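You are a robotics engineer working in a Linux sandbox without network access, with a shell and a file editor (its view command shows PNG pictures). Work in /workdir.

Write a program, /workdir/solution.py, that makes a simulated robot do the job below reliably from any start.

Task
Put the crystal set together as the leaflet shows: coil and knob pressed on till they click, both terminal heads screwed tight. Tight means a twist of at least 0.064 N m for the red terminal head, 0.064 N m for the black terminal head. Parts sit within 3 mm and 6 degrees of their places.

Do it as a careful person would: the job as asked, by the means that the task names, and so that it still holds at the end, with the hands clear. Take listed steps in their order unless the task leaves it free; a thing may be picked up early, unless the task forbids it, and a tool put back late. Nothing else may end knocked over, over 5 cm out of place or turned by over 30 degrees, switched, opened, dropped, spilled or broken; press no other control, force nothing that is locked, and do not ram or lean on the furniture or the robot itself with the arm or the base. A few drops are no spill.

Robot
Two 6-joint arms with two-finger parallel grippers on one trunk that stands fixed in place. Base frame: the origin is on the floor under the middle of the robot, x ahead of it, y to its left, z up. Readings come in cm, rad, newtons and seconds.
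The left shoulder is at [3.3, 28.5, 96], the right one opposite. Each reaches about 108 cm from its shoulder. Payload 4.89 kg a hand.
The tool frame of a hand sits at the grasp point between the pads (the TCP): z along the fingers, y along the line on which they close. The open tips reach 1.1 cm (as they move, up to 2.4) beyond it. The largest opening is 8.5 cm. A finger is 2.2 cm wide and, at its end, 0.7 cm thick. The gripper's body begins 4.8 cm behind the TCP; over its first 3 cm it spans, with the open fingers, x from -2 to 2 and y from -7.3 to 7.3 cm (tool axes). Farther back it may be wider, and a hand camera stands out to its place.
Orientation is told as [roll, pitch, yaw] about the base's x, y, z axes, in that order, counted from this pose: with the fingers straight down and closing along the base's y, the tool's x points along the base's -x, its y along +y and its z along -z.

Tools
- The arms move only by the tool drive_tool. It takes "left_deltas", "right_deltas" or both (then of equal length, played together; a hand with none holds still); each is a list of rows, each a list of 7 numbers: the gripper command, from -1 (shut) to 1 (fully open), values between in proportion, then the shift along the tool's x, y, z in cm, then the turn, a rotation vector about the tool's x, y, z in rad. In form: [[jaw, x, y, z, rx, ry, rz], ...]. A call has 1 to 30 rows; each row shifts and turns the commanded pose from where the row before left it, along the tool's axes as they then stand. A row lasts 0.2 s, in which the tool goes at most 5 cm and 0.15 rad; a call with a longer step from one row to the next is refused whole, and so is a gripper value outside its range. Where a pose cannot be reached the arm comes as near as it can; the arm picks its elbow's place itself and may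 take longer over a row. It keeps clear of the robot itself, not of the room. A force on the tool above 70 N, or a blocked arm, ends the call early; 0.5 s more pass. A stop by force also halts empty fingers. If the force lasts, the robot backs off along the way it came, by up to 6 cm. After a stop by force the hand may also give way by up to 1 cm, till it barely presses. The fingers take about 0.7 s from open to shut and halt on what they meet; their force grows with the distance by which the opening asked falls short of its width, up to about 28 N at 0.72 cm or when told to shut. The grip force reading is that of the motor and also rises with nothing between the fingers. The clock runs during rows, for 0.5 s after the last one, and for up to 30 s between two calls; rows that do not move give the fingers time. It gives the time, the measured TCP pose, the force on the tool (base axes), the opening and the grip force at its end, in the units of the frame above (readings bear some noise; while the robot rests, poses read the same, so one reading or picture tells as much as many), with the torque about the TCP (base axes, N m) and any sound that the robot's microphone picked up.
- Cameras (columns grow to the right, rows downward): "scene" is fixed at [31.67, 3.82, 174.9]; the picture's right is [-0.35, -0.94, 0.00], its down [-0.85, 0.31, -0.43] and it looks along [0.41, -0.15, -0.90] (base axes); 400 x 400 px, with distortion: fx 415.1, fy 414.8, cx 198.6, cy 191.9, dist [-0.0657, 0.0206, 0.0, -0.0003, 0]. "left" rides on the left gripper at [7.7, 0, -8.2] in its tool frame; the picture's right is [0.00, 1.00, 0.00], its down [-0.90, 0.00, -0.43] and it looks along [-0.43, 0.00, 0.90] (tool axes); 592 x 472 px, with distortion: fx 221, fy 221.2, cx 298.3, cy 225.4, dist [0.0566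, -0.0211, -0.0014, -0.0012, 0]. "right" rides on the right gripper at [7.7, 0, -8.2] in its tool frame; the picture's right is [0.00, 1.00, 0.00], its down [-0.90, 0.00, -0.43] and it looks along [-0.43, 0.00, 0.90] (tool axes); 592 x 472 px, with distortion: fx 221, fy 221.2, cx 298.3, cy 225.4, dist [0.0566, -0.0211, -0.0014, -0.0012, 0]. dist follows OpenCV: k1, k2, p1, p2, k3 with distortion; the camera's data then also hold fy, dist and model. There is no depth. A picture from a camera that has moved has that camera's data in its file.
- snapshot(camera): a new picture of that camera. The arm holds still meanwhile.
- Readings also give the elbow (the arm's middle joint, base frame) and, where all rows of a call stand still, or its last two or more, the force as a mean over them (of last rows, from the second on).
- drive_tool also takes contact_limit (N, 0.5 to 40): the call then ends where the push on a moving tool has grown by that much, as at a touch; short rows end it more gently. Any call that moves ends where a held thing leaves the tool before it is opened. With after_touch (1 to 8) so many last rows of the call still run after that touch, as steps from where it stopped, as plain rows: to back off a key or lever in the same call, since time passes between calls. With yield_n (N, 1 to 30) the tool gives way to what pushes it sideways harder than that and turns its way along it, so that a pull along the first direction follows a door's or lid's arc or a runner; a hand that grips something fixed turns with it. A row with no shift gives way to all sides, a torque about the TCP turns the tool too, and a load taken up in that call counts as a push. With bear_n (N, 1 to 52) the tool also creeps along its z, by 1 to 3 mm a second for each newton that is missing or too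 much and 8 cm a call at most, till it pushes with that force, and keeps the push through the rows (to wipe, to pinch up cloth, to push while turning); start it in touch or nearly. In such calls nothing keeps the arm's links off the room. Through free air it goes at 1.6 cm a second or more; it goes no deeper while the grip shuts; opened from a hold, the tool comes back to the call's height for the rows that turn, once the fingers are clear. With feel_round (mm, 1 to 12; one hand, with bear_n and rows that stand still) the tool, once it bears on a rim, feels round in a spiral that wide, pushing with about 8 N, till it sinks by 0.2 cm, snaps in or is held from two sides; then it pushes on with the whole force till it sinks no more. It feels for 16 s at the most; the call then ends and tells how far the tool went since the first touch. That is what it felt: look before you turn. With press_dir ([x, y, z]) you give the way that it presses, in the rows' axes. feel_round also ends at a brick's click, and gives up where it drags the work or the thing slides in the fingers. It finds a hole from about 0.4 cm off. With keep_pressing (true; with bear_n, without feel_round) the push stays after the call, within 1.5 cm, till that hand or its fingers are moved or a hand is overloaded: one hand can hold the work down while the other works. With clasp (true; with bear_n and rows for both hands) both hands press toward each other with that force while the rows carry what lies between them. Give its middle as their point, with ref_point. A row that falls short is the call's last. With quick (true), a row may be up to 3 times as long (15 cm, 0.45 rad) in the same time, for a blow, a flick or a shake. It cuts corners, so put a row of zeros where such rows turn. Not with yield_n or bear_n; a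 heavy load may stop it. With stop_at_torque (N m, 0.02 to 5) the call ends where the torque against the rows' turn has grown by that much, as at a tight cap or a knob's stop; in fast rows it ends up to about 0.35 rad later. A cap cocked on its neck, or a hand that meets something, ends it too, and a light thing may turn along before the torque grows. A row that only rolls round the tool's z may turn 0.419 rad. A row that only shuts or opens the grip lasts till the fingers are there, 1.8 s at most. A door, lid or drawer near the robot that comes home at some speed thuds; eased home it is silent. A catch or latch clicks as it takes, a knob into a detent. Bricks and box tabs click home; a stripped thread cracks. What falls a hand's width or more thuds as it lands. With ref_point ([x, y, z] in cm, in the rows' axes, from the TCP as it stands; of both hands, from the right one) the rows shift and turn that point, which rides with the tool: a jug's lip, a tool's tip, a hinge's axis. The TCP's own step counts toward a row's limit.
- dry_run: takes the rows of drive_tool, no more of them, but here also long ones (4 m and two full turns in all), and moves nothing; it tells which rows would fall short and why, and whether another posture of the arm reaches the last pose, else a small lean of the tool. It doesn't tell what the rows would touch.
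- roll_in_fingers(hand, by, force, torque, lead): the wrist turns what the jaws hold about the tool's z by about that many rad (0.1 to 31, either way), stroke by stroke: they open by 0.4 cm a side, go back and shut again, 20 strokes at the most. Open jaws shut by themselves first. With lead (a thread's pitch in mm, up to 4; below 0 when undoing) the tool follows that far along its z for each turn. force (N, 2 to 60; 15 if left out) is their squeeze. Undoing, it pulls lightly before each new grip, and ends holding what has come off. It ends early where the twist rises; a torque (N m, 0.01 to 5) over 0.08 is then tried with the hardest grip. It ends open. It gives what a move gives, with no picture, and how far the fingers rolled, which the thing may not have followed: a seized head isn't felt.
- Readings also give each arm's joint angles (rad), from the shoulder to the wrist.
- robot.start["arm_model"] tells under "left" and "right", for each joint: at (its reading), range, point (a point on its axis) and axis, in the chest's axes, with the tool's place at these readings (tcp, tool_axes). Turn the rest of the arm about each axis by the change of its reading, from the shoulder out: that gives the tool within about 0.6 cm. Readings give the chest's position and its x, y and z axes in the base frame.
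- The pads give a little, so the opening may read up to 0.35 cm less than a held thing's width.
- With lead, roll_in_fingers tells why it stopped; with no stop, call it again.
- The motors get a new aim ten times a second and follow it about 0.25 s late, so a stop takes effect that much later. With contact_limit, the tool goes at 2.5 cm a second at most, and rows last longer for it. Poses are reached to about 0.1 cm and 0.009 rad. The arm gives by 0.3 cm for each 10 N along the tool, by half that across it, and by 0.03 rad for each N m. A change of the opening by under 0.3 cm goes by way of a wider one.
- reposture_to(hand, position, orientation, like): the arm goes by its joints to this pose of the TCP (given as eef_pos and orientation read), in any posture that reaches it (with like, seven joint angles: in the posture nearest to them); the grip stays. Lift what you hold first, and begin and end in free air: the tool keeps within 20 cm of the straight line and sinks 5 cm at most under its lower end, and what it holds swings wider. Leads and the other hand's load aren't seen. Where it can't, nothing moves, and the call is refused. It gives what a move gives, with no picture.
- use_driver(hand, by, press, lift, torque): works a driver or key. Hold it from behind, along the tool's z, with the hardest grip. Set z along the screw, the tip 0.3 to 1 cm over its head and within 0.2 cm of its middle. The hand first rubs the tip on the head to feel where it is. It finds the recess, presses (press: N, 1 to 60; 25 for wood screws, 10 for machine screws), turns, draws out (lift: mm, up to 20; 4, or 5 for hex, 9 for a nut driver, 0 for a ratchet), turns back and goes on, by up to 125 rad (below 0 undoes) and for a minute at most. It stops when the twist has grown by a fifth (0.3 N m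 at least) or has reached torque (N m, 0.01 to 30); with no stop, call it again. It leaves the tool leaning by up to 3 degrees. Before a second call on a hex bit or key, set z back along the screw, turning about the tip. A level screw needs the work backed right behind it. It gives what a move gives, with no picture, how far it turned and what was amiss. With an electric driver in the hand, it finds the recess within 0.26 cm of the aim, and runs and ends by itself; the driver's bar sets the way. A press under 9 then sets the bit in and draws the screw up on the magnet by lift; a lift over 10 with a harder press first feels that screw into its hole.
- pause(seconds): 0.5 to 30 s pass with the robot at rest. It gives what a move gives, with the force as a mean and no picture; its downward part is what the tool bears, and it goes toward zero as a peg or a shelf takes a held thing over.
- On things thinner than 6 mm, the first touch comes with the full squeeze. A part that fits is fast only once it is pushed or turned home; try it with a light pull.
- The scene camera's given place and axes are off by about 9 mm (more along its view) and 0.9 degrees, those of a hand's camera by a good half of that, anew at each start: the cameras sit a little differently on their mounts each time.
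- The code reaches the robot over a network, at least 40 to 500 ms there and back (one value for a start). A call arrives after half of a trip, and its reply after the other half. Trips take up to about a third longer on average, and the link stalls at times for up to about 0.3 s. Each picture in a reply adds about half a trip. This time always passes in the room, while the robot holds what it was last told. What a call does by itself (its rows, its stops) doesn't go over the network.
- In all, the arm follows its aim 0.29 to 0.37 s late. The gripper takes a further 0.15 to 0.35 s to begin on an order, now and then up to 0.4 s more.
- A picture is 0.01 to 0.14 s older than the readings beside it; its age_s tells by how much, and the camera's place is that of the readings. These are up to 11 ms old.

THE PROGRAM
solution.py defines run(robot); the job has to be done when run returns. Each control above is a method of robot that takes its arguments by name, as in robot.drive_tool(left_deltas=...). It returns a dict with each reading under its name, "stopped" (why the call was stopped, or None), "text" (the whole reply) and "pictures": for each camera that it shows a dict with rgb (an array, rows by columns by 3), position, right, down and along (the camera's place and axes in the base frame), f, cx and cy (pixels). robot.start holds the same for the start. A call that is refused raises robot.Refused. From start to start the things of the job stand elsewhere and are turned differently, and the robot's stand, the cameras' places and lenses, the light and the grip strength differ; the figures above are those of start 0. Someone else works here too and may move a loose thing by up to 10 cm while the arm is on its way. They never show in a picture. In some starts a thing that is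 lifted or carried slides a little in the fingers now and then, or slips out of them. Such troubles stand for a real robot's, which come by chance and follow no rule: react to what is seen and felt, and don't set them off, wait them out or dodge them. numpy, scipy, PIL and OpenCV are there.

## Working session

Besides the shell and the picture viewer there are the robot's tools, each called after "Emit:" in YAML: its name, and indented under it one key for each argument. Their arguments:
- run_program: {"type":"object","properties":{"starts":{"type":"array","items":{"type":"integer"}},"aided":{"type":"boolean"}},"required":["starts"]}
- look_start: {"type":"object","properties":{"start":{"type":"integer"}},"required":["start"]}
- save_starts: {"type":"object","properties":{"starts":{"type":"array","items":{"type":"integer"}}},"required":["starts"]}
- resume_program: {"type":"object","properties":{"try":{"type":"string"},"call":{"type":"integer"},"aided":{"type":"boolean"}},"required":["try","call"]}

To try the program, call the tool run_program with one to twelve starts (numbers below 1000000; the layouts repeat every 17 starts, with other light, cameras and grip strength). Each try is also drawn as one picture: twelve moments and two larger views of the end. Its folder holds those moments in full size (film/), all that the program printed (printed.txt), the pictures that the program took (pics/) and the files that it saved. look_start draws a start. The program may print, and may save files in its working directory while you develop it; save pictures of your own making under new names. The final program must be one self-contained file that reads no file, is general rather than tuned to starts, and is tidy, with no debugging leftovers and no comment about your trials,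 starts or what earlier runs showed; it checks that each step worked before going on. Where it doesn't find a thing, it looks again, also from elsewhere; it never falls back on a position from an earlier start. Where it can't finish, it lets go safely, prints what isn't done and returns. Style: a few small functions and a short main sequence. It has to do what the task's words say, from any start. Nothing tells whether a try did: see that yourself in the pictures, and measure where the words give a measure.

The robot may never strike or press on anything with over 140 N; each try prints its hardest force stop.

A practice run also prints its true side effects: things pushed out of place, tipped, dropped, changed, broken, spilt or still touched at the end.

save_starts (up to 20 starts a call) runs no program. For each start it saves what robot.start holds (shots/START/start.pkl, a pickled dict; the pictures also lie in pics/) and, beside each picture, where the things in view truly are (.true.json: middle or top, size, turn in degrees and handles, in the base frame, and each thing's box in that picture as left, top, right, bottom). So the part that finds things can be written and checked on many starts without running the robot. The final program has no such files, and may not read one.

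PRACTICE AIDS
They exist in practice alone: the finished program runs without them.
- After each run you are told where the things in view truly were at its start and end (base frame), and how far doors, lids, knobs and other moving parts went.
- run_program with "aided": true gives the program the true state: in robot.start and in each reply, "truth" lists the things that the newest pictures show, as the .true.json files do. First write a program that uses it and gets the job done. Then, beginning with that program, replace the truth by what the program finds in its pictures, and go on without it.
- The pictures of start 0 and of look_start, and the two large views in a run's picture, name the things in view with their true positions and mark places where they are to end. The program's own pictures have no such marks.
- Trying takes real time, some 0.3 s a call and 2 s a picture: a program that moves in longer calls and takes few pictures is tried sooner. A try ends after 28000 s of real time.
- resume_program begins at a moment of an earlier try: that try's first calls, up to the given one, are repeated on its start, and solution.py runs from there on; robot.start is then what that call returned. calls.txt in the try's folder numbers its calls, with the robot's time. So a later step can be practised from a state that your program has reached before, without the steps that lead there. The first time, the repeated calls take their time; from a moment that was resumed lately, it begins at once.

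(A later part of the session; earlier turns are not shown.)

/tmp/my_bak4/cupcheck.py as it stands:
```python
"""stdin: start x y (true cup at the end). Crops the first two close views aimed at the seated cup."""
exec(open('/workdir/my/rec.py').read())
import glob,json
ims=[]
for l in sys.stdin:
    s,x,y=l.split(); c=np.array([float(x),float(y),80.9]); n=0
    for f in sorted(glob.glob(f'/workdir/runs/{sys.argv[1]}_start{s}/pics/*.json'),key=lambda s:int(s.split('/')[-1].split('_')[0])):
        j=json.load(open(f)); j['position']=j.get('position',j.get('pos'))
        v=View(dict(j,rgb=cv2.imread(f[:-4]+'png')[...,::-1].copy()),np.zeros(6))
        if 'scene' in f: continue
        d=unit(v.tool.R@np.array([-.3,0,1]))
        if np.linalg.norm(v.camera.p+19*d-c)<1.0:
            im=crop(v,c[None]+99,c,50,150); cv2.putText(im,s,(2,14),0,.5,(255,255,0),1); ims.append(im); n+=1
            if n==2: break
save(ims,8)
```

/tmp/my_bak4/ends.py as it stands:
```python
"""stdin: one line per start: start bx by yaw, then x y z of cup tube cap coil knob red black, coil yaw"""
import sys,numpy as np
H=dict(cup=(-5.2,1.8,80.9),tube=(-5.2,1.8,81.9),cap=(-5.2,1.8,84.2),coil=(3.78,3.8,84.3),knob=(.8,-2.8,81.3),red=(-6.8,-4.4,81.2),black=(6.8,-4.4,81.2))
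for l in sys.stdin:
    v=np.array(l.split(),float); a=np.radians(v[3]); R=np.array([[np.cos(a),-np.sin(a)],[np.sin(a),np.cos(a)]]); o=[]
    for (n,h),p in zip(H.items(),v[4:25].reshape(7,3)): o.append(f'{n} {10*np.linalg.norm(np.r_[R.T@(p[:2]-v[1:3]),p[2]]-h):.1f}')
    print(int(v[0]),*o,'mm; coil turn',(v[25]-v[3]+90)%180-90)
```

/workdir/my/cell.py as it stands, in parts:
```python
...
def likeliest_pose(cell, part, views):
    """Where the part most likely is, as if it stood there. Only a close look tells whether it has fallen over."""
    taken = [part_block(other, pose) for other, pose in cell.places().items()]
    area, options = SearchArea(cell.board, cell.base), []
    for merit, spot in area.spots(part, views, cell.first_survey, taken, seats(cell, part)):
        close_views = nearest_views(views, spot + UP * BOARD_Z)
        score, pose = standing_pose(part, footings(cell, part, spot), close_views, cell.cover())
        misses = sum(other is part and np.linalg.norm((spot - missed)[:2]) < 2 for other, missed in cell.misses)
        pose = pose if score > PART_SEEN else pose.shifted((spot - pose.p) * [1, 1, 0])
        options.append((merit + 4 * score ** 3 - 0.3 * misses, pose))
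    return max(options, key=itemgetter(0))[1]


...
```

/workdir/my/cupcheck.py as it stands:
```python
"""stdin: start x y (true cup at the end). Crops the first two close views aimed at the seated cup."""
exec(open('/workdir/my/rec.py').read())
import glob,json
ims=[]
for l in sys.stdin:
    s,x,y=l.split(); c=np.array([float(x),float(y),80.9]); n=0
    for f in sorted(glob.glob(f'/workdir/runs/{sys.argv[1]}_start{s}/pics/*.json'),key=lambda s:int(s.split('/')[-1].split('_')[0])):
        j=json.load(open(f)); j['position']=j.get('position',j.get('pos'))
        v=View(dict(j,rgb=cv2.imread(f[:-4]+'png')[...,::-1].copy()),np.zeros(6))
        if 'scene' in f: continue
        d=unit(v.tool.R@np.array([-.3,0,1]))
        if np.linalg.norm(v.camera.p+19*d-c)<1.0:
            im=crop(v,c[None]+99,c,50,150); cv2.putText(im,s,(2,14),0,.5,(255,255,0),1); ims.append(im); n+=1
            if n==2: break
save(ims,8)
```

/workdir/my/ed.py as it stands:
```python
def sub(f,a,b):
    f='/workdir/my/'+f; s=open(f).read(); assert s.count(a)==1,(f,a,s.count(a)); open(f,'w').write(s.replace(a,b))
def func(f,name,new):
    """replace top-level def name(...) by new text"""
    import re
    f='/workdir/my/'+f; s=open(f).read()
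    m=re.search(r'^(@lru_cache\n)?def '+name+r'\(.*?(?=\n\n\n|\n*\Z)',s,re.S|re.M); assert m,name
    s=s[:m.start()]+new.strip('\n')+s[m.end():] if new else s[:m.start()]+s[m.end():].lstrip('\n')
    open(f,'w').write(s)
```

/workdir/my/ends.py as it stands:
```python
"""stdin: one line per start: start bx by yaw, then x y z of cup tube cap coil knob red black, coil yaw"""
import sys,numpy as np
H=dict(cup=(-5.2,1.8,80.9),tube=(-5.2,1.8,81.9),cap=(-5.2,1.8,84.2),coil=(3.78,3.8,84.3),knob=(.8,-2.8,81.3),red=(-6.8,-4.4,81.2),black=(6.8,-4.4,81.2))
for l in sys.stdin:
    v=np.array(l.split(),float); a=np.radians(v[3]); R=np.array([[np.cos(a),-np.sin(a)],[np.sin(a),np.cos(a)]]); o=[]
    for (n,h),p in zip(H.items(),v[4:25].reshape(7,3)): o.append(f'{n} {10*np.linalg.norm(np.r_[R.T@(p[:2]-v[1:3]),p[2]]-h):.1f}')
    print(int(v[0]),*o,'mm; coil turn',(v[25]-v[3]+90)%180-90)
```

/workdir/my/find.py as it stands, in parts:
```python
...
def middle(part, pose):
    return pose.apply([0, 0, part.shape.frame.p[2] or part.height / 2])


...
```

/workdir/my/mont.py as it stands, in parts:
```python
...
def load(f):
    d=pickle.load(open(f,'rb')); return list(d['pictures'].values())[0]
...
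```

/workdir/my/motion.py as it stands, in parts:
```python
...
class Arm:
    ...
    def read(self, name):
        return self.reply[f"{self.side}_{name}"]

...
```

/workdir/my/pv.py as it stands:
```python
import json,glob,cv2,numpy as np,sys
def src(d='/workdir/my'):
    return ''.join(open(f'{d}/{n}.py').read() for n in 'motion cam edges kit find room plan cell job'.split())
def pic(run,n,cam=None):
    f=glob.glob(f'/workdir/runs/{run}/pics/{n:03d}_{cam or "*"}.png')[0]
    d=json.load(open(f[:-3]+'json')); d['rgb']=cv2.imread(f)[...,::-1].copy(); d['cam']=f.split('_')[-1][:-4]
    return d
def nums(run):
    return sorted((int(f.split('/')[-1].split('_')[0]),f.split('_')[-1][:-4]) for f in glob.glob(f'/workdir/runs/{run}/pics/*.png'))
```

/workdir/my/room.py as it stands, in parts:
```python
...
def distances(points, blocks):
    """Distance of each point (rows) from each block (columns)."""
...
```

Emit:
run_program:
  starts: [357,358,359,362,363,364,365,366,368,369,371,373]

```text
start 357: the program ran to its end; ended at 598 s after 308 calls; force stops 0; side effects: none; picture: runs/031_start357/film.png
truly, at the start (base frame, cm): crystal set middle [79.4, 5.5, 78.3], turned 33.0 degrees; crystal cup middle [60.1, 13.5, 76.3], turned -116.0 degrees; glass tube middle [63.1, -14.1, 76.0], turned -86.0 degrees; whisker cap middle [67.4, 13.5, 78.0], turned -44.0 degrees; green ring coil middle [93.1, -10.3, 79.8], turned -44.0 degrees; cream skirted knob middle [87.0, -12.3, 76.1], turned -109.0 degrees; red terminal head middle [52.0, 0.7, 75.9], turned -41.0 degrees; black terminal head middle [61.7, 16.7, 75.9], turned 88.0 degrees; blue t-shirt middle [48.4, 32.6, 78.8]; wash basket middle [47.4, 30.4, 76.5], turned -135.0 degrees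; teal job board middle [77.1, -1.6, 75.8], turned -44.0 degrees
truly, at the end (base frame, cm): crystal set middle [79.4, 5.4, 78.3], turned 32.0 degrees; crystal cup middle [74.0, 4.2, 80.9], turned -130.0 degrees; glass tube middle [74.0, 4.2, 81.9], turned -114.0 degrees; whisker cap middle [74.1, 4.2, 84.2], turned -44.0 degrees; green ring coil middle [80.6, 10.7, 84.3], turned 32.0 degrees; cream skirted knob middle [81.5, 3.5, 81.3], turned -108.0 degrees; red terminal head middle [75.9, -1.9, 81.2], turned -52.0 degrees; black terminal head middle [87.5, 5.3, 81.2], turned 16.0 degrees; blue t-shirt middle [48.4, 32.6, 78.8]; wash basket middle [47.4, 30.4, 76.5], turned -135.0 degrees
The crystal set is put together.

start 358: the program ran to its end; ended at 836 s after 366 calls; force stops 0; side effects: none; picture: runs/031_start358/film.png
truly, at the start (base frame, cm): crystal set middle [87.8, 15.3, 78.3], turned 129.0 degrees; crystal cup middle [56.9, 6.9, 75.2], turned -150.0 degrees; glass tube middle [58.3, 17.3, 77.1], turned 170.0 degrees; whisker cap middle [71.8, 23.7, 78.0], turned -45.0 degrees; green ring coil middle [97.2, -0.4, 79.8], turned -45.0 degrees; cream skirted knob middle [78.4, -11.7, 76.1], turned -161.0 degrees; red terminal head middle [78.0, 7.8, 75.9], turned 109.0 degrees; black terminal head middle [81.2, 3.5, 75.9], turned 62.0 degrees; blue t-shirt middle [51.9, 43.2, 78.8]; wash basket middle [50.9, 41.0, 76.5], turned -135.0 degrees; yellow duster middle [73.6, 58.5, 75.8]; crystal set leaflet middle [96.9, 36.7, 87.3], turned -46.0 degrees; teal job board middle [81.3, 8.5, 75.8], turned -45.0 degrees
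truly, at the end (base frame, cm): crystal set middle [87.6, 15.6, 78.3], turned 128.0 degrees; crystal cup middle [89.4, 10.4, 80.9], turned -21.0 degrees; glass tube middle [89.4, 10.5, 81.9], turned 164.0 degrees; whisker cap middle [89.3, 10.5, 84.2], turned -51.0 degrees; green ring coil middle [82.2, 16.2, 84.3], turned -52.0 degrees; cream skirted knob middle [89.3, 18.0, 81.3], turned -138.0 degrees; red terminal head middle [95.2, 13.0, 81.2], turned 103.0 degrees; black terminal head middle [86.8, 23.7, 81.2], turned 41.0 degrees; blue t-shirt middle [51.9, 43.2, 78.8]; wash basket middle [50.9, 41.0, 76.5], turned -135.0 degrees
The crystal set is put together.

start 359: the program ran to its end; ended at 702 s after 295 calls; force stops 0; side effects: none; picture: runs/031_start359/film.png
truly, at the start (base frame, cm): crystal set middle [68.5, -5.5, 78.3], turned -139.0 degrees; crystal cup middle [54.6, 14.1, 76.3], turned 32.0 degrees; glass tube middle [75.6, 16.3, 77.1], turned 26.0 degrees; whisker cap middle [63.6, 16.2, 78.0], turned -45.0 degrees; green ring coil middle [89.1, -7.7, 79.8], turned -45.0 degrees; cream skirted knob middle [80.6, -17.7, 76.1], turned 11.0 degrees; red terminal head middle [61.1, 20.7, 75.9], turned -95.0 degrees; black terminal head middle [93.4, -5.0, 75.9], turned 59.0 degrees; blue t-shirt middle [44.9, 36.1, 78.8]; wash basket middle [43.8, 33.9, 76.5], turned -135.0 degrees; teal job board middle [73.2, 1.1, 75.8], turned -45.0 degrees; yellow duster middle [66.5, 51.4, 75.8]
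truly, at the end (base frame, cm): crystal set middle [68.3, -5.6, 78.3], turned -138.0 degrees; crystal cup middle [73.4, -3.5, 80.9], turned 14.0 degrees; glass tube middle [73.4, -3.5, 81.9], turned 23.0 degrees; whisker cap middle [73.3, -3.5, 84.2], turned -48.0 degrees; green ring coil middle [68.1, -11.0, 84.3], turned 42.0 degrees; cream skirted knob middle [65.9, -4.1, 81.3], turned 22.0 degrees; red terminal head middle [70.5, 2.2, 81.2], turned -10.0 degrees; black terminal head middle [60.3, -6.9, 81.2], turned -140.0 degrees; blue t-shirt middle [44.9, 36.1, 78.8]; wash basket middle [43.8, 33.9, 76.5], turned -135.0 degrees
The crystal set is put together.

start 362: the program ran to its end; ended at 934 s after 455 calls; force stops 0; side effects: none; picture: runs/031_start362/film.png
truly, at the start (base frame, cm): crystal set middle [90.8, 10.5, 78.3], turned 115.0 degrees; crystal cup middle [75.9, -8.1, 76.3], turned 129.0 degrees; glass tube middle [69.7, 10.2, 77.1], turned -35.0 degrees; whisker cap middle [75.2, 20.2, 78.0], turned -45.0 degrees; green ring coil middle [100.7, -3.8, 79.8], turned -45.0 degrees; cream skirted knob middle [77.4, 2.7, 76.1], turned 17.0 degrees; red terminal head middle [81.7, -9.9, 75.9], turned -60.0 degrees; black terminal head middle [81.7, -18.1, 74.9], turned 139.0 degrees; blue t-shirt middle [55.5, 39.6, 78.8]; wash basket middle [54.4, 37.5, 76.5], turned -135.0 degrees
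truly, at the end (base frame, cm): crystal set middle [90.7, 10.4, 78.3], turned 114.0 degrees; glass tube middle [91.1, 4.9, 81.9], turned -41.0 degrees; whisker cap middle [91.1, 4.9, 84.2], turned -51.0 degrees; green ring coil middle [85.7, 12.1, 84.4], turned -66.0 degrees; cream skirted knob middle [92.9, 12.2, 81.3], turned 11.0 degrees; red terminal head middle [97.5, 5.9, 81.2], turned -50.0 degrees; black terminal head middle [91.9, 18.4, 81.2], turned -62.0 degrees; blue t-shirt middle [55.5, 39.6, 78.8]; wash basket middle [54.4, 37.5, 76.5], turned -135.0 degrees
Trying again: stopped in row 1 (left hand): the held thing left the tool; the commanded pose is now the measured one.
The crystal set is put together.

start 363: the program ran to its end; ended at 576 s after 312 calls; force stops 0; side effects: none; picture: runs/031_start363/film.png
truly, at the start (base frame, cm): crystal set middle [81.0, 13.7, 78.3], turned 145.0 degrees; crystal cup middle [67.9, -9.9, 75.2], turned 153.0 degrees; glass tube middle [76.4, 1.3, 77.1], turned -46.0 degrees; whisker cap middle [68.2, 20.2, 78.0], turned -45.0 degrees; green ring coil middle [93.7, -3.9, 79.8], turned -45.0 degrees; cream skirted knob middle [78.0, -18.2, 76.1], turned 150.0 degrees; red terminal head middle [68.4, -0.1, 75.9], turned -51.0 degrees; black terminal head middle [58.9, -4.0, 74.8], turned 64.0 degrees; blue t-shirt middle [48.4, 39.6, 78.8]; wash basket middle [47.4, 37.5, 76.5], turned -135.0 degrees; yellow duster middle [70.0, 55.0, 75.8]; teal job board middle [77.8, 4.9, 75.8], turned -45.0 degrees; crystal set leaflet middle [96.6, 28.6, 87.3], turned -50.0 degrees
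truly, at the end (base frame, cm): crystal set middle [81.0, 13.9, 78.3], turned 145.0 degrees; crystal cup middle [84.1, 9.4, 80.9], turned 88.0 degrees; glass tube middle [84.1, 9.4, 81.9], turned -95.0 degrees; whisker cap middle [84.1, 9.4, 84.2], turned -49.0 degrees; green ring coil middle [75.7, 13.0, 84.3], turned -35.0 degrees; cream skirted knob middle [81.9, 16.6, 81.3], turned 176.0 degrees; red terminal head middle [89.0, 13.5, 81.2], turned -26.0 degrees; black terminal head middle [78.0, 21.4, 81.2], turned 15.0 degrees; blue t-shirt middle [48.4, 39.6, 78.8]; wash basket middle [47.4, 37.5, 76.5], turned -135.0 degrees
The crystal set is put together.

start 364: the program ran to its end; ended at 935 s after 427 calls; force stops 0; side effects: none; picture: runs/031_start364/film.png
truly, at the start (base frame, cm): crystal set middle [89.0, 8.9, 78.3], turned 25.0 degrees; crystal cup middle [80.7, -1.5, 76.3], turned -128.0 degrees; glass tube middle [58.8, 13.8, 77.1], turned -31.0 degrees; whisker cap middle [75.3, 20.2, 78.0], turned -45.0 degrees; green ring coil middle [100.8, -3.9, 79.8], turned -45.0 degrees; cream skirted knob middle [65.7, 1.2, 76.1], turned -77.0 degrees; red terminal head middle [92.2, -17.7, 75.9], turned -133.0 degrees; black terminal head middle [84.5, 24.4, 75.9], turned -168.0 degrees; blue t-shirt middle [55.5, 39.6, 78.8]; wash basket middle [54.4, 37.5, 76.5], turned -135.0 degrees
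truly, at the end (base frame, cm): crystal set middle [88.9, 8.9, 78.3], turned 24.0 degrees; crystal cup middle [83.4, 8.5, 80.9], turned 165.0 degrees; glass tube middle [83.4, 8.5, 81.9], turned -31.0 degrees; whisker cap middle [83.4, 8.5, 84.2], turned -66.0 degrees; green ring coil middle [90.9, 13.9, 84.3], turned 24.0 degrees; cream skirted knob middle [90.8, 6.7, 81.3], turned -54.0 degrees; red terminal head middle [84.5, 2.2, 81.2], turned -110.0 degrees; black terminal head middle [96.9, 7.6, 81.2], turned 111.0 degrees; blue t-shirt middle [55.5, 39.6, 78.8]; wash basket middle [54.4, 37.5, 76.5], turned -135.0 degrees
Trying again: the glass tube has been moved.
The crystal set is put together.

start 365: the program ran to its end; ended at 669 s after 297 calls; force stops 0; side effects: none; picture: runs/031_start365/film.png
truly, at the start (base frame, cm): crystal set middle [79.1, 0.4, 78.3], turned -46.0 degrees; crystal cup middle [69.5, -2.8, 76.3], turned -178.0 degrees; glass tube middle [56.0, 6.0, 77.1], turned 21.0 degrees; whisker cap middle [68.3, 14.4, 78.0], turned -46.0 degrees; green ring coil middle [93.4, -10.1, 79.8], turned -46.0 degrees; cream skirted knob middle [85.8, -18.4, 76.1], turned -91.0 degrees; red terminal head middle [63.5, 15.4, 75.9], turned -113.0 degrees; black terminal head middle [59.0, -11.0, 74.8], turned 80.0 degrees; blue t-shirt middle [48.4, 32.6, 78.8]; wash basket middle [47.4, 30.4, 76.5], turned -135.0 degrees; yellow duster middle [70.0, 47.9, 75.8]
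truly, at the end (base frame, cm): crystal set middle [79.1, 0.3, 78.3], turned -46.0 degrees; crystal cup middle [76.8, 5.3, 80.9], turned 168.0 degrees; glass tube middle [76.8, 5.3, 81.9], turned 51.0 degrees; whisker cap middle [76.8, 5.2, 84.2], turned -47.0 degrees; green ring coil middle [84.5, 0.2, 84.3], turned -46.0 degrees; cream skirted knob middle [77.6, -2.2, 81.3], turned -61.0 degrees; red terminal head middle [71.2, 2.2, 81.2], turned -83.0 degrees; black terminal head middle [80.6, -7.7, 81.2], turned 70.0 degrees; blue t-shirt middle [48.4, 32.6, 78.8]; wash basket middle [47.4, 30.4, 76.5], turned -135.0 degrees
The crystal set is put together.

start 366: the program ran to its end; ended at 880 s after 452 calls; force stops 0; side effects: none; picture: runs/031_start366/film.png
truly, at the start (base frame, cm): crystal set middle [80.6, 0.0, 78.3], turned 64.0 degrees; crystal cup middle [59.1, -9.8, 75.3], turned -151.0 degrees; glass tube middle [67.8, -13.9, 77.1], turned -100.0 degrees; whisker cap middle [66.9, 12.7, 78.0], turned -47.0 degrees; green ring coil middle [91.8, -12.0, 79.8], turned -47.0 degrees; cream skirted knob middle [73.9, -22.2, 76.1], turned -111.0 degrees; red terminal head middle [51.5, 0.4, 75.9], turned -66.0 degrees; black terminal head middle [95.3, -5.5, 75.9], turned 82.0 degrees; blue t-shirt middle [48.4, 32.6, 78.8]; wash basket middle [47.4, 30.4, 76.5], turned -135.0 degrees; teal job board middle [76.1, -2.8, 75.8], turned -47.0 degrees
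truly, at the end (base frame, cm): crystal set middle [80.5, 0.1, 78.3], turned 64.0 degrees; crystal cup middle [76.6, -3.7, 80.9], turned 72.0 degrees; glass tube middle [76.6, -3.8, 81.9], turned -95.0 degrees; whisker cap middle [76.6, -3.8, 84.2], turned -57.0 degrees; green ring coil middle [78.9, 5.2, 84.3], turned 64.0 degrees; cream skirted knob middle [83.4, -0.4, 81.3], turned -91.0 degrees; red terminal head middle [81.5, -7.9, 81.2], turned -76.0 degrees; black terminal head middle [87.5, 4.3, 81.2], turned 73.0 degrees; blue t-shirt middle [48.4, 32.6, 78.8]; wash basket middle [47.4, 30.4, 76.5], turned -135.0 degrees
Trying again: the black terminal head is not in the hand.
Trying again: the crystal cup is not where it was expected.
Trying again: no hand can take the crystal cup.
The crystal set is put together.

start 368: the program ran to its end; ended at 622 s after 322 calls; force stops 0; side effects: none; picture: runs/031_start368/film.png
truly, at the start (base frame, cm): crystal set middle [80.0, 0.5, 78.3], turned -143.0 degrees; crystal cup middle [59.4, -19.2, 75.2], turned 71.0 degrees; glass tube middle [73.2, -20.7, 77.1], turned 42.0 degrees; whisker cap middle [68.6, 7.9, 78.0], turned -45.0 degrees; green ring coil middle [94.0, -16.2, 79.8], turned -45.0 degrees; cream skirted knob middle [99.0, -12.6, 76.1], turned -99.0 degrees; red terminal head middle [62.3, -4.5, 75.9], turned 115.0 degrees; black terminal head middle [70.0, -10.1, 75.9], turned -18.0 degrees; blue t-shirt middle [48.4, 25.5, 78.8]; wash basket middle [47.4, 23.3, 76.5], turned -135.0 degrees; yellow duster middle [70.0, 40.8, 75.8]; teal job board middle [78.1, -7.3, 75.8], turned -45.0 degrees
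truly, at the end (base frame, cm): crystal set middle [79.9, 0.7, 78.3], turned -144.0 degrees; crystal cup middle [85.2, 2.3, 80.9], turned 77.0 degrees; glass tube middle [85.2, 2.4, 81.9], turned 63.0 degrees; whisker cap middle [85.2, 2.3, 84.2], turned -54.0 degrees; green ring coil middle [79.1, -4.6, 84.3], turned 36.0 degrees; cream skirted knob middle [77.6, 2.5, 81.3], turned -123.0 degrees; red terminal head middle [82.8, 8.3, 81.2], turned 124.0 degrees; black terminal head middle [71.8, 0.3, 81.2], turned -71.0 degrees; blue t-shirt middle [48.4, 25.5, 78.8]
The crystal set is put together.

start 369: the program ran to its end; ended at 634 s after 337 calls; force stops 0; side effects: none; picture: runs/031_start369/film.png
truly, at the start (base frame, cm): crystal set middle [75.7, 2.8, 78.3], turned -45.0 degrees; crystal cup middle [52.0, -1.6, 75.2], turned 9.0 degrees; glass tube middle [69.0, 20.8, 77.1], turned 66.0 degrees; whisker cap middle [64.7, 16.6, 78.0], turned -45.0 degrees; green ring coil middle [90.2, -7.4, 79.8], turned -45.0 degrees; cream skirted knob middle [72.1, -10.4, 76.1], turned -51.0 degrees; red terminal head middle [62.6, -15.1, 74.8], turned -47.0 degrees; black terminal head middle [77.0, 18.9, 75.9], turned -157.0 degrees; yellow duster middle [66.5, 51.4, 75.8]; blue t-shirt middle [44.9, 36.1, 78.8]; teal job board middle [74.2, 1.4, 75.8], turned -45.0 degrees; wash basket middle [43.8, 33.9, 76.5], turned -135.0 degrees
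truly, at the end (base frame, cm): crystal set middle [75.7, 3.0, 78.3], turned -45.0 degrees; crystal cup middle [73.3, 8.0, 80.9], turned -52.0 degrees; glass tube middle [73.3, 8.0, 81.9], turned 81.0 degrees; whisker cap middle [73.2, 7.9, 84.2], turned -45.0 degrees; green ring coil middle [81.0, 3.0, 84.3], turned -45.0 degrees; cream skirted knob middle [74.2, 0.4, 81.3], turned -67.0 degrees; red terminal head middle [67.8, 4.7, 81.2], turned 106.0 degrees; black terminal head middle [77.3, -5.0, 81.2], turned 176.0 degrees; blue t-shirt middle [44.9, 36.1, 78.8]; wash basket middle [43.8, 33.9, 76.5], turned -135.0 degrees
The crystal set is put together.

start 371: the program ran to its end; ended at 971 s after 466 calls; force stops 0; side effects: none; picture: runs/031_start371/film.png
truly, at the start (base frame, cm): crystal set middle [90.3, 8.7, 78.3], turned 91.0 degrees; crystal cup middle [83.9, -17.8, 76.3], turned 128.0 degrees; glass tube middle [56.7, 13.1, 77.1], turned -101.0 degrees; whisker cap middle [74.2, 19.6, 78.0], turned -47.0 degrees; green ring coil middle [98.9, -5.1, 79.8], turned -47.0 degrees; cream skirted knob middle [92.4, -16.3, 76.1], turned -167.0 degrees; red terminal head middle [73.1, 25.1, 75.9], turned 24.0 degrees; black terminal head middle [61.9, 9.8, 75.9], turned 76.0 degrees; blue t-shirt middle [55.5, 39.6, 78.8]; wash basket middle [54.4, 37.5, 76.5], turned -135.0 degrees; yellow duster middle [77.1, 55.0, 75.8]
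truly, at the end (base frame, cm): crystal set middle [90.0, 8.8, 78.3], turned 89.0 degrees; glass tube middle [88.0, 3.7, 81.9], turned -177.0 degrees; whisker cap middle [88.0, 3.7, 84.2], turned -47.0 degrees; green ring coil middle [86.3, 12.7, 84.3], turned -91.0 degrees; cream skirted knob middle [92.8, 9.6, 81.3], turned -151.0 degrees; red terminal head middle [94.2, 1.9, 81.2], turned 85.0 degrees; black terminal head middle [94.5, 15.5, 81.2], turned 93.0 degrees; blue t-shirt middle [55.5, 39.6, 78.8]; wash basket middle [54.4, 37.5, 76.5], turned -135.0 degrees
The crystal set is put together.

start 373: the program ran to its end; ended at 701 s after 296 calls; force stops 0; side effects: none; picture: runs/031_start373/film.png
truly, at the start (base frame, cm): crystal set middle [74.6, -13.5, 78.3], turned -134.0 degrees; crystal cup middle [52.9, -3.8, 76.3], turned -174.0 degrees; glass tube middle [79.2, 10.6, 77.1], turned -155.0 degrees; whisker cap middle [68.5, 6.9, 78.0], turned -44.0 degrees; green ring coil middle [94.4, -16.6, 79.8], turned -44.0 degrees; cream skirted knob middle [87.9, -20.3, 76.1], turned -27.0 degrees; red terminal head middle [86.2, -32.2, 75.9], turned -162.0 degrees; black terminal head middle [94.8, -3.2, 75.9], turned 67.0 degrees; blue t-shirt middle [48.4, 25.5, 78.8]; wash basket middle [47.4, 23.3, 76.5], turned -135.0 degrees; yellow duster middle [70.0, 40.8, 75.8]; teal job board middle [78.3, -8.1, 75.8], turned -44.0 degrees
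truly, at the end (base frame, cm): crystal set middle [74.5, -13.4, 78.3], turned -134.0 degrees; crystal cup middle [79.4, -10.9, 80.9], turned 171.0 degrees; glass tube middle [79.4, -10.8, 81.9], turned 160.0 degrees; whisker cap middle [79.4, -10.9, 84.2], turned -61.0 degrees; green ring coil middle [74.7, -18.7, 84.4], turned 46.0 degrees; cream skirted knob middle [71.9, -12.0, 81.3], turned -12.0 degrees; red terminal head middle [76.1, -5.4, 81.2], turned -133.0 degrees; black terminal head middle [66.6, -15.2, 81.2], turned 53.0 degrees; blue t-shirt middle [48.4, 25.5, 78.8]
The crystal set is put together.
```

```bash
cd /workdir; python3 my/ends.py <<'E'
357 79.4 5.4 32 74.0 4.2 80.9 74.0 4.2 81.9 74.1 4.2 84.2 80.6 10.7 84.3 81.5 3.5 81.3 75.9 -1.9 81.2 87.5 5.3 81.2 32
358 87.6 15.6 128 89.4 10.4 80.9 89.4 10.5 81.9 89.3 10.5 84.2 82.2 16.2 84.3 89.3 18.0 81.3 95.2 13.0 81.2 86.8 23.7 81.2 -52
359 68.3 -5.6 -138 73.4 -3.5 80.9 73.4 -3.5 81.9 73.3 -3.5 84.2 68.1 -11.0 84.3 65.9 -4.1 81.3 70.5 2.2 81.2 60.3 -6.9 81.2 42
362 90.7 10.4 114 nan nan nan 91.1 4.9 81.9 91.1 4.9 84.2 85.7 12.1 84.4 92.9 12.2 81.3 97.5 5.9 81.2 91.9 18.4 81.2 -66
363 81.0 13.9 145 84.1 9.4 80.9 84.1 9.4 81.9 84.1 9.4 84.2 75.7 13.0 84.3 81.9 16.6 81.3 89.0 13.5 81.2 78.0 21.4 81.2 -35
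364 88.9 8.9 24 83.4 8.5 80.9 83.4 8.5 81.9 83.4 8.5 84.2 90.9 13.9 84.3 90.8 6.7 81.3 84.5 2.2 81.2 96.9 7.6 81.2 24
365 79.1 0.3 -46 76.8 5.3 80.9 76.8 5.3 81.9 76.8 5.2 84.2 84.5 0.2 84.3 77.6 -2.2 81.3 71.2 2.2 81.2 80.6 -7.7 81.2 -46
366 80.5 0.1 64 76.6 -3.7 80.9 76.6 -3.8 81.9 76.6 -3.8 84.2 78.9 5.2 84.3 83.4 -0.4 81.3 81.5 -7.9 81.2 87.5 4.3 81.2 64
368 79.9 0.7 -144 85.2 2.3 80.9 85.2 2.4 81.9 85.2 2.3 84.2 79.1 -4.6 84.3 77.6 2.5 81.3 82.8 8.3 81.2 71.8 0.3 81.2 36
369 75.7 3.0 -45 73.3 8.0 80.9 73.3 8.0 81.9 73.2 7.9 84.2 81.0 3.0 84.3 74.2 0.4 81.3 67.8 4.7 81.2 77.3 -5.0 81.2 -45
371 90.0 8.8 89 nan nan nan 88.0 3.7 81.9 88.0 3.7 84.2 86.3 12.7 84.3 92.8 9.6 81.3 94.2 1.9 81.2 94.5 15.5 81.2 -91
373 74.5 -13.4 -134 79.4 -10.9 80.9 79.4 -10.8 81.9 79.4 -10.9 84.2 74.7 -18.7 84.4 71.9 -12.0 81.3 76.1 -5.4 81.2 66.6 -15.2 81.2 46
E
printf "362 91.1 4.9\n371 88.0 3.7\n" | python3 my/cupcheck.py 031; cp my/v.png my/v2.png; python3 - <<'E'
import json,glob
for f in sorted(glob.glob('runs/031_start366/pics/*.json')):
    n=int(f.split('/')[-1][:3])
    if 100<n<440:
        d=json.load(open(f)); print(n, *[round(x) for x in d.get('position',[])],end='; ')
E
```

```text
357 cup 0.5 tube 0.5 cap 0.7 coil 0.7 knob 0.8 red 0.7 black 0.3 mm; coil turn 0.0
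358 cup 0.2 tube 1.1 cap 1.3 coil 0.9 knob 0.5 red 0.7 black 0.9 mm; coil turn 0.0
359 cup 0.5 tube 0.5 cap 0.8 coil 0.8 knob 0.8 red 0.9 black 0.2 mm; coil turn 0.0
362 cup nan tube 0.7 cap 0.7 coil 2.3 knob 0.8 red 0.8 black 0.5 mm; coil turn 0.0
363 cup 1.3 tube 1.3 cap 1.3 coil 0.5 knob 0.7 red 1.4 black 0.5 mm; coil turn 0.0
364 cup 0.7 tube 0.7 cap 0.7 coil 0.9 knob 0.4 red 0.9 black 0.5 mm; coil turn 0.0
365 cup 0.2 tube 0.2 cap 0.9 coil 0.5 knob 0.5 red 0.7 black 0.8 mm; coil turn 0.0
366 cup 0.8 tube 0.2 cap 0.2 coil 1.6 knob 0.3 red 0.5 black 0.7 mm; coil turn 0.0
368 cup 0.4 tube 1.1 cap 0.4 coil 0.2 knob 0.1 red 0.5 black 0.4 mm; coil turn 0.0
369 cup 0.5 tube 0.5 cap 1.1 coil 0.6 knob 1.0 red 0.2 black 1.3 mm; coil turn 0.0
371 cup nan tube 1.3 cap 1.3 coil 0.6 knob 0.5 red 0.8 black 0.3 mm; coil turn 0.0
373 cup 0.1 tube 1.1 cap 0.1 coil 1.5 knob 0.4 red 0.7 black 0.4 mm; coil turn 0.0
115 76 -6 100; 117 80 -13 100; 119 85 -2 92; 121 85 -9 92; 133 74 -28 99; 135 61 -16 100; 137 49 -3 100; 139 61 16 100; 141 76 -2 100; 144 93 -25 96; 146 73 -24 100; 148 61 -11 100; 150 48 2 100; 153 64 21 100; 155 74 3 100; 157 87 -19 99; 159 82 -5 98; 162 74 -4 104; 164 77 4 98; 166 92 -20 92; 169 92 -19 92; 171 90 -17 86; 175 91 -18 82; 178 78 1 91; 187 78 1 97; 189 87 -6 98; 193 77 -4 98; 195 74 4 103; 197 82 5 98; 200 80 7 94; 249 81 9 99; 252 83 1 100; 254 69 -16 93; 256 64 -27 92; 258 68 -16 88; 262 68 -16 85; 265 76 4 93; 276 78 4 99; 278 80 -5 99; 281 73 0 99; 283 72 -7 98; 285 81 -11 99; 287 63 -3 95; 289 85 6 95; 297 74 -29 100; 299 62 -16 100; 301 49 -3 100; 303 61 16 100; 305 76 -3 100; 307 93 -25 96; 309 80 -31 100; 311 68 -14 100; 313 54 -5 100; 316 62 15 100; 318 81 -5 100; 320 94 -10 101; 322 75 -9 95; 324 71 -5 102; 326 75 6 97; 328 78 13 94; 331 85 -10 92;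 337 75 -28 100; 339 61 -16 100; 341 49 -3 100; 343 61 16 100; 345 76 -2 100; 347 93 -25 96; 349 75 -28 100; 351 63 -16 100; 354 50 -2 100; 356 62 16 100; 358 76 -2 100; 360 96 -13 101; 362 75 -9 95; 364 71 -5 102; 366 75 6 97; 368 54 -9 93; 371 58 -15 93; 373 72 -15 90; 375 48 -17 90; 377 61 4 90; 379 64 -6 90; 383 64 -6 87; 388 61 0 92; 396 55 -3 95; 398 60 -9 94; 400 54 -7 90; 404 54 -7 87; 407 69 -6 95; 417 71 -2 99; 419 75 -9 99; 421 63 -12 95; 423 66 -19 95; 425 60 -16 90; 429 60 -15 87; 433 69 -6 95; 
```

View /workdir/my/v2.png

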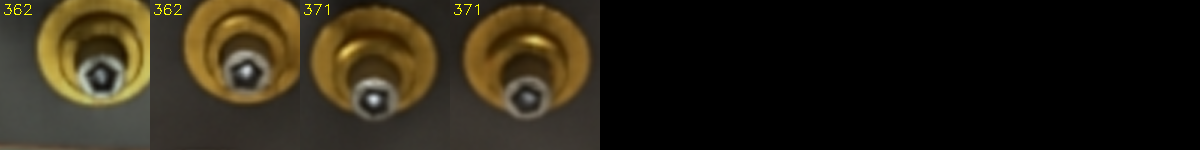

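```bash
cd /workdir/my; python3 - <<'E'
from pv import *
run='031_start366'; ims=[]
ns=[n for n,c in nums(run)]
pre=[n for n in ns if n<115][-3:]
for n in pre+[115,117,119,121,166,169,171,281,283,285,287,289,328,331,368]:
    im=cv2.resize(pic(run,n)['rgb'][110:330,190:410,::-1],(270,270),interpolation=cv2.INTER_CUBIC); cv2.putText(im,str(n),(3,16),0,.6,(0,255,255),2); ims.append(im)
cv2.imwrite('v.png',np.vstack([np.hstack(ims[i:i+6]) for i in range(0,18,6)]))
E
```

```text
(no output)
```

View /workdir/my/v.png

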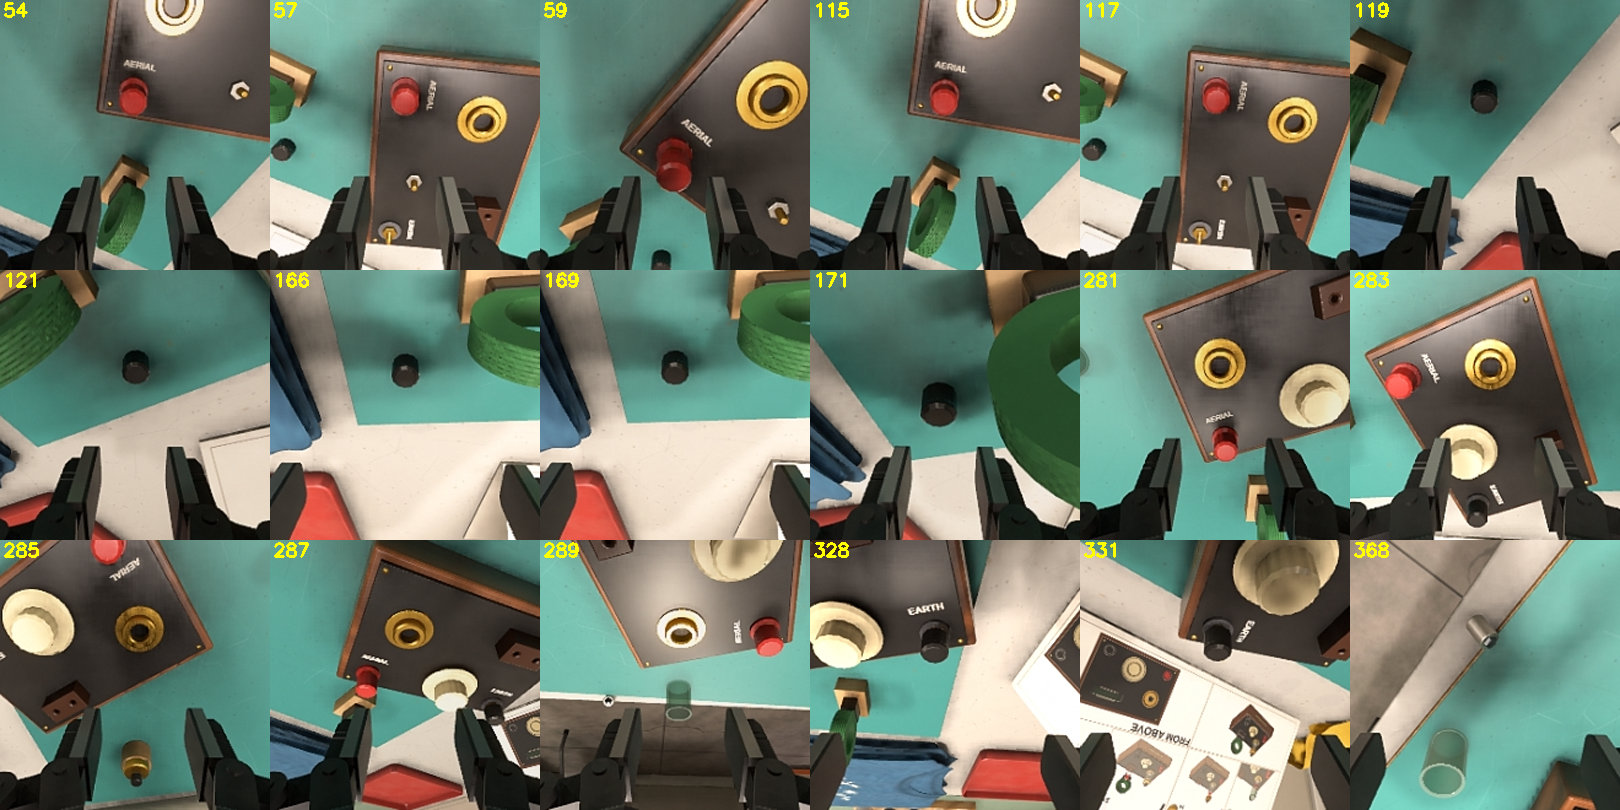

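```bash
cd /workdir; python3 - <<'E'
exec(open('/workdir/my/ed.py').read())
sub('cell.py','''        misses = sum(other is part''','''        if taken and distances(middle(part, pose)[None], taken).min() < 0 < distances(spot[None], taken).min():
            score = 0.0     # the fit has strayed onto another part
        misses = sum(other is part''')
E
grep -ho "heard: [a-z ,;]*" runs/*/log.txt | sort | uniq -c; echo; grep -h "left the tool" runs/*/log.txt | grep -v TROUBLE | cut -c1-215 | sed 's/F \[.*gap/gap/' | head -20; echo; grep -c "left the tool" runs/*/printed.txt | grep -v ":0"; grep -h "left the tool" runs/02[1357]*/printed.txt runs/03*/printed.txt | cut -c1-50; for f in runs/*/log.txt; do grep -A3 "DROP glass" $f | grep -v DROP | head -40 | grep "heard" | cut -c1-170 | sed "s|^|$f |"; done
```

```text
      1 heard: crash
     62 heard: snap
      9 heard: snap stopped in row 
     15 heard: thud
      2 heard: thud stopped in row 
      1 heard: thud, thud

1022.5 #388 r travel<carry<insert 10  [83.00 -5.14 90.56] [0.00 0.01 0.19] gap 0.0 19.9 stopped in row 10 (right hand): the held thing left the tool; the commanded pose is now th
 255.4 #118 r travel<carry<insert 10  [94.40 -3.46 80.99] [0.00 -0.40 0.54] gap 0.0 32.6 stopped in row 1 (right hand): the held thing left the tool; the commanded pose is now th
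 756.1 #302 r travel<carry<insert 15  [69.94 0.75 85.46] [0.00 0.00 1.16] gap 0.01 22.1 stopped in row 11 (right hand): the held thing left the tool; the commanded pose is now the
 646.5 #278 l travel<carry<insert 13  [82.06 3.36 87.90] [-0.01 0.00 0.26] gap 0.01 20.0 stopped in row 8 (left hand): the held thing left the tool; the commanded pose is now th
 608.0 #284 r travel<carry<insert 13  [94.02 -16.09 87.05] [-0.01 -0.40 -0.78] gap 0.03 28.1 stopped in row 1 (right hand): the held thing left the tool; the commanded pose is n
1418.7 #704 r travel<_t<carry 2  [81.02 -3.60 91.59] [-0.00 0.02 0.65] gap 0.0 33.4 stopped in row 1 (right hand): the held thing left the tool; the commanded pose is now the mea
 531.4 #209 r travel<_t<carry 30  [71.53 -12.21 85.45] [-0.01 0.58 -0.80] gap 0.02 28.5 stopped in row 30 (right hand): the held thing left the tool; the commanded pose is now th
 838.8 #327 r travel<_t<carry 26  [74.37 -2.00 91.33] [0.01 -0.41 0.01] gap 0.01 31.9 stopped in row 9 (right hand): the held thing left the tool; the commanded pose is now the m
 436.9 #189 l _t<carry<insert 6  [57.09 6.77 80.91] [0.00 -0.20 -2.35] gap 0.0 16.4 heard: thud stopped in row 1 (left hand): the held thing left the tool; the commanded pose is
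 515.7 #302 r travel<_t<carry 30  [63.96 7.69 88.67] [0.00 -0.14 0.04] gap 0.0 21.7 heard: thud stopped in row 13 (right hand): the held thing left the tool; the commanded pose is
 605.3 #354 r travel<_t<carry 28  [63.42 7.41 88.55] [0.01 -0.35 0.08] gap 0.0 22.0 stopped in row 9 (right hand): the held thing left the tool; the commanded pose is now the mea

runs/019_start67/printed.txt:1
runs/019_start72/printed.txt:1
runs/019_start75/printed.txt:1
runs/019_start79/printed.txt:1
runs/021_start115/printed.txt:1
runs/022_start130/printed.txt:1
runs/023_start208/printed.txt:1
runs/023_start209/printed.txt:1
runs/023_start216/printed.txt:1
runs/024_start229/printed.txt:1
runs/024_start235/printed.txt:1
runs/025_start309/printed.txt:1
runs/025_start322/printed.txt:1
runs/027_start310/printed.txt:1
runs/029_start261/printed.txt:2
runs/030_start341/printed.txt:1
runs/031_start362/printed.txt:1
Trying again: stopped in row 10 (left hand): the h
Trying again: stopped in row 9 (right hand): the h
Trying again: stopped in row 2 (right hand): the h
Trying again: stopped in row 1 (right hand): the h
Trying again: stopped in row 1 (right hand): the h
Trying again: stopped in row 1 (right hand): the h
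Trying again: stopped in row 2 (right hand): the h
Trying again: stopped in row 8 (left hand): the he
Trying again: stopped in row 1 (left hand): the he
```

```bash
cd /workdir; md5sum solution.py my/bak6/solution.py; wc -l solution.py; ls my; ls -d */ ; diff my/cell.py my/bak6/cell.py
```

```text
073f07754e6e01b575637d54bd642266  solution.py
073f07754e6e01b575637d54bd642266  my/bak6/solution.py
1582 solution.py
b1.py
b2.py
b3.py
b4.py
b5.py
b6.py
b7.py
ba0.py
ba1.py
bak1
bak2
bak3
bak4
bak5
bak6
build.sh
c1.py
c2.py
c3.py
c4.py
c5.py
cal.pkl
cal8.npy
cal8b.npy
cam.py
carries.pkl
cases
cases.pkl
cases.py
cell.py
cupcheck.py
data.py
dev.py
e1.py
e2.py
e3.py
e4.py
e5.py
e6.py
e7.py
e8.py
ed.py
edges.py
ends.py
epilogue.py
fcases
fcases.py
find.py
first.pkl
fl
job.py
kit.py
last.py
leaf.png
lg
lib0.py
m1.py
mock.py
mont.py
motion.py
mt.py
plan.py
pv.py
reach.py
rec.py
room.py
scenes.png
sh
stress.py
stress2.py
stress3.py
stress4.py
stuck.pkl
stuck2.pkl
surveys.pkl
t10.py
t11.py
t12.py
t13.py
t14.py
t15.py
t16.py
t17.py
t18.py
t19.py
t2.py
t20.py
t21.py
t22.py
t23.py
t24.py
t25.py
t26.py
t28.py
t29.py
t3.py
t30.py
t31.py
t32.py
t33.py
t34.py
t35.py
t36.py
t37.py
t38.py
t39.py
t4.py
t40.py
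t41.py
t42.py
t43.py
t44.py
t45.py
t5.py
t6.py
t7.py
t8.py
t9.py
t_plan.py
t_survey.py
truth.py
v.png
v2.png
vis0.py
my/
pics/
runs/
shots/
start0/
223,224d222
<         if taken and distances(middle(part, pose)[None], taken).min() < 0 < distances(spot[None], taken).min():
<             score = 0.0     # the fit has strayed onto another part
```

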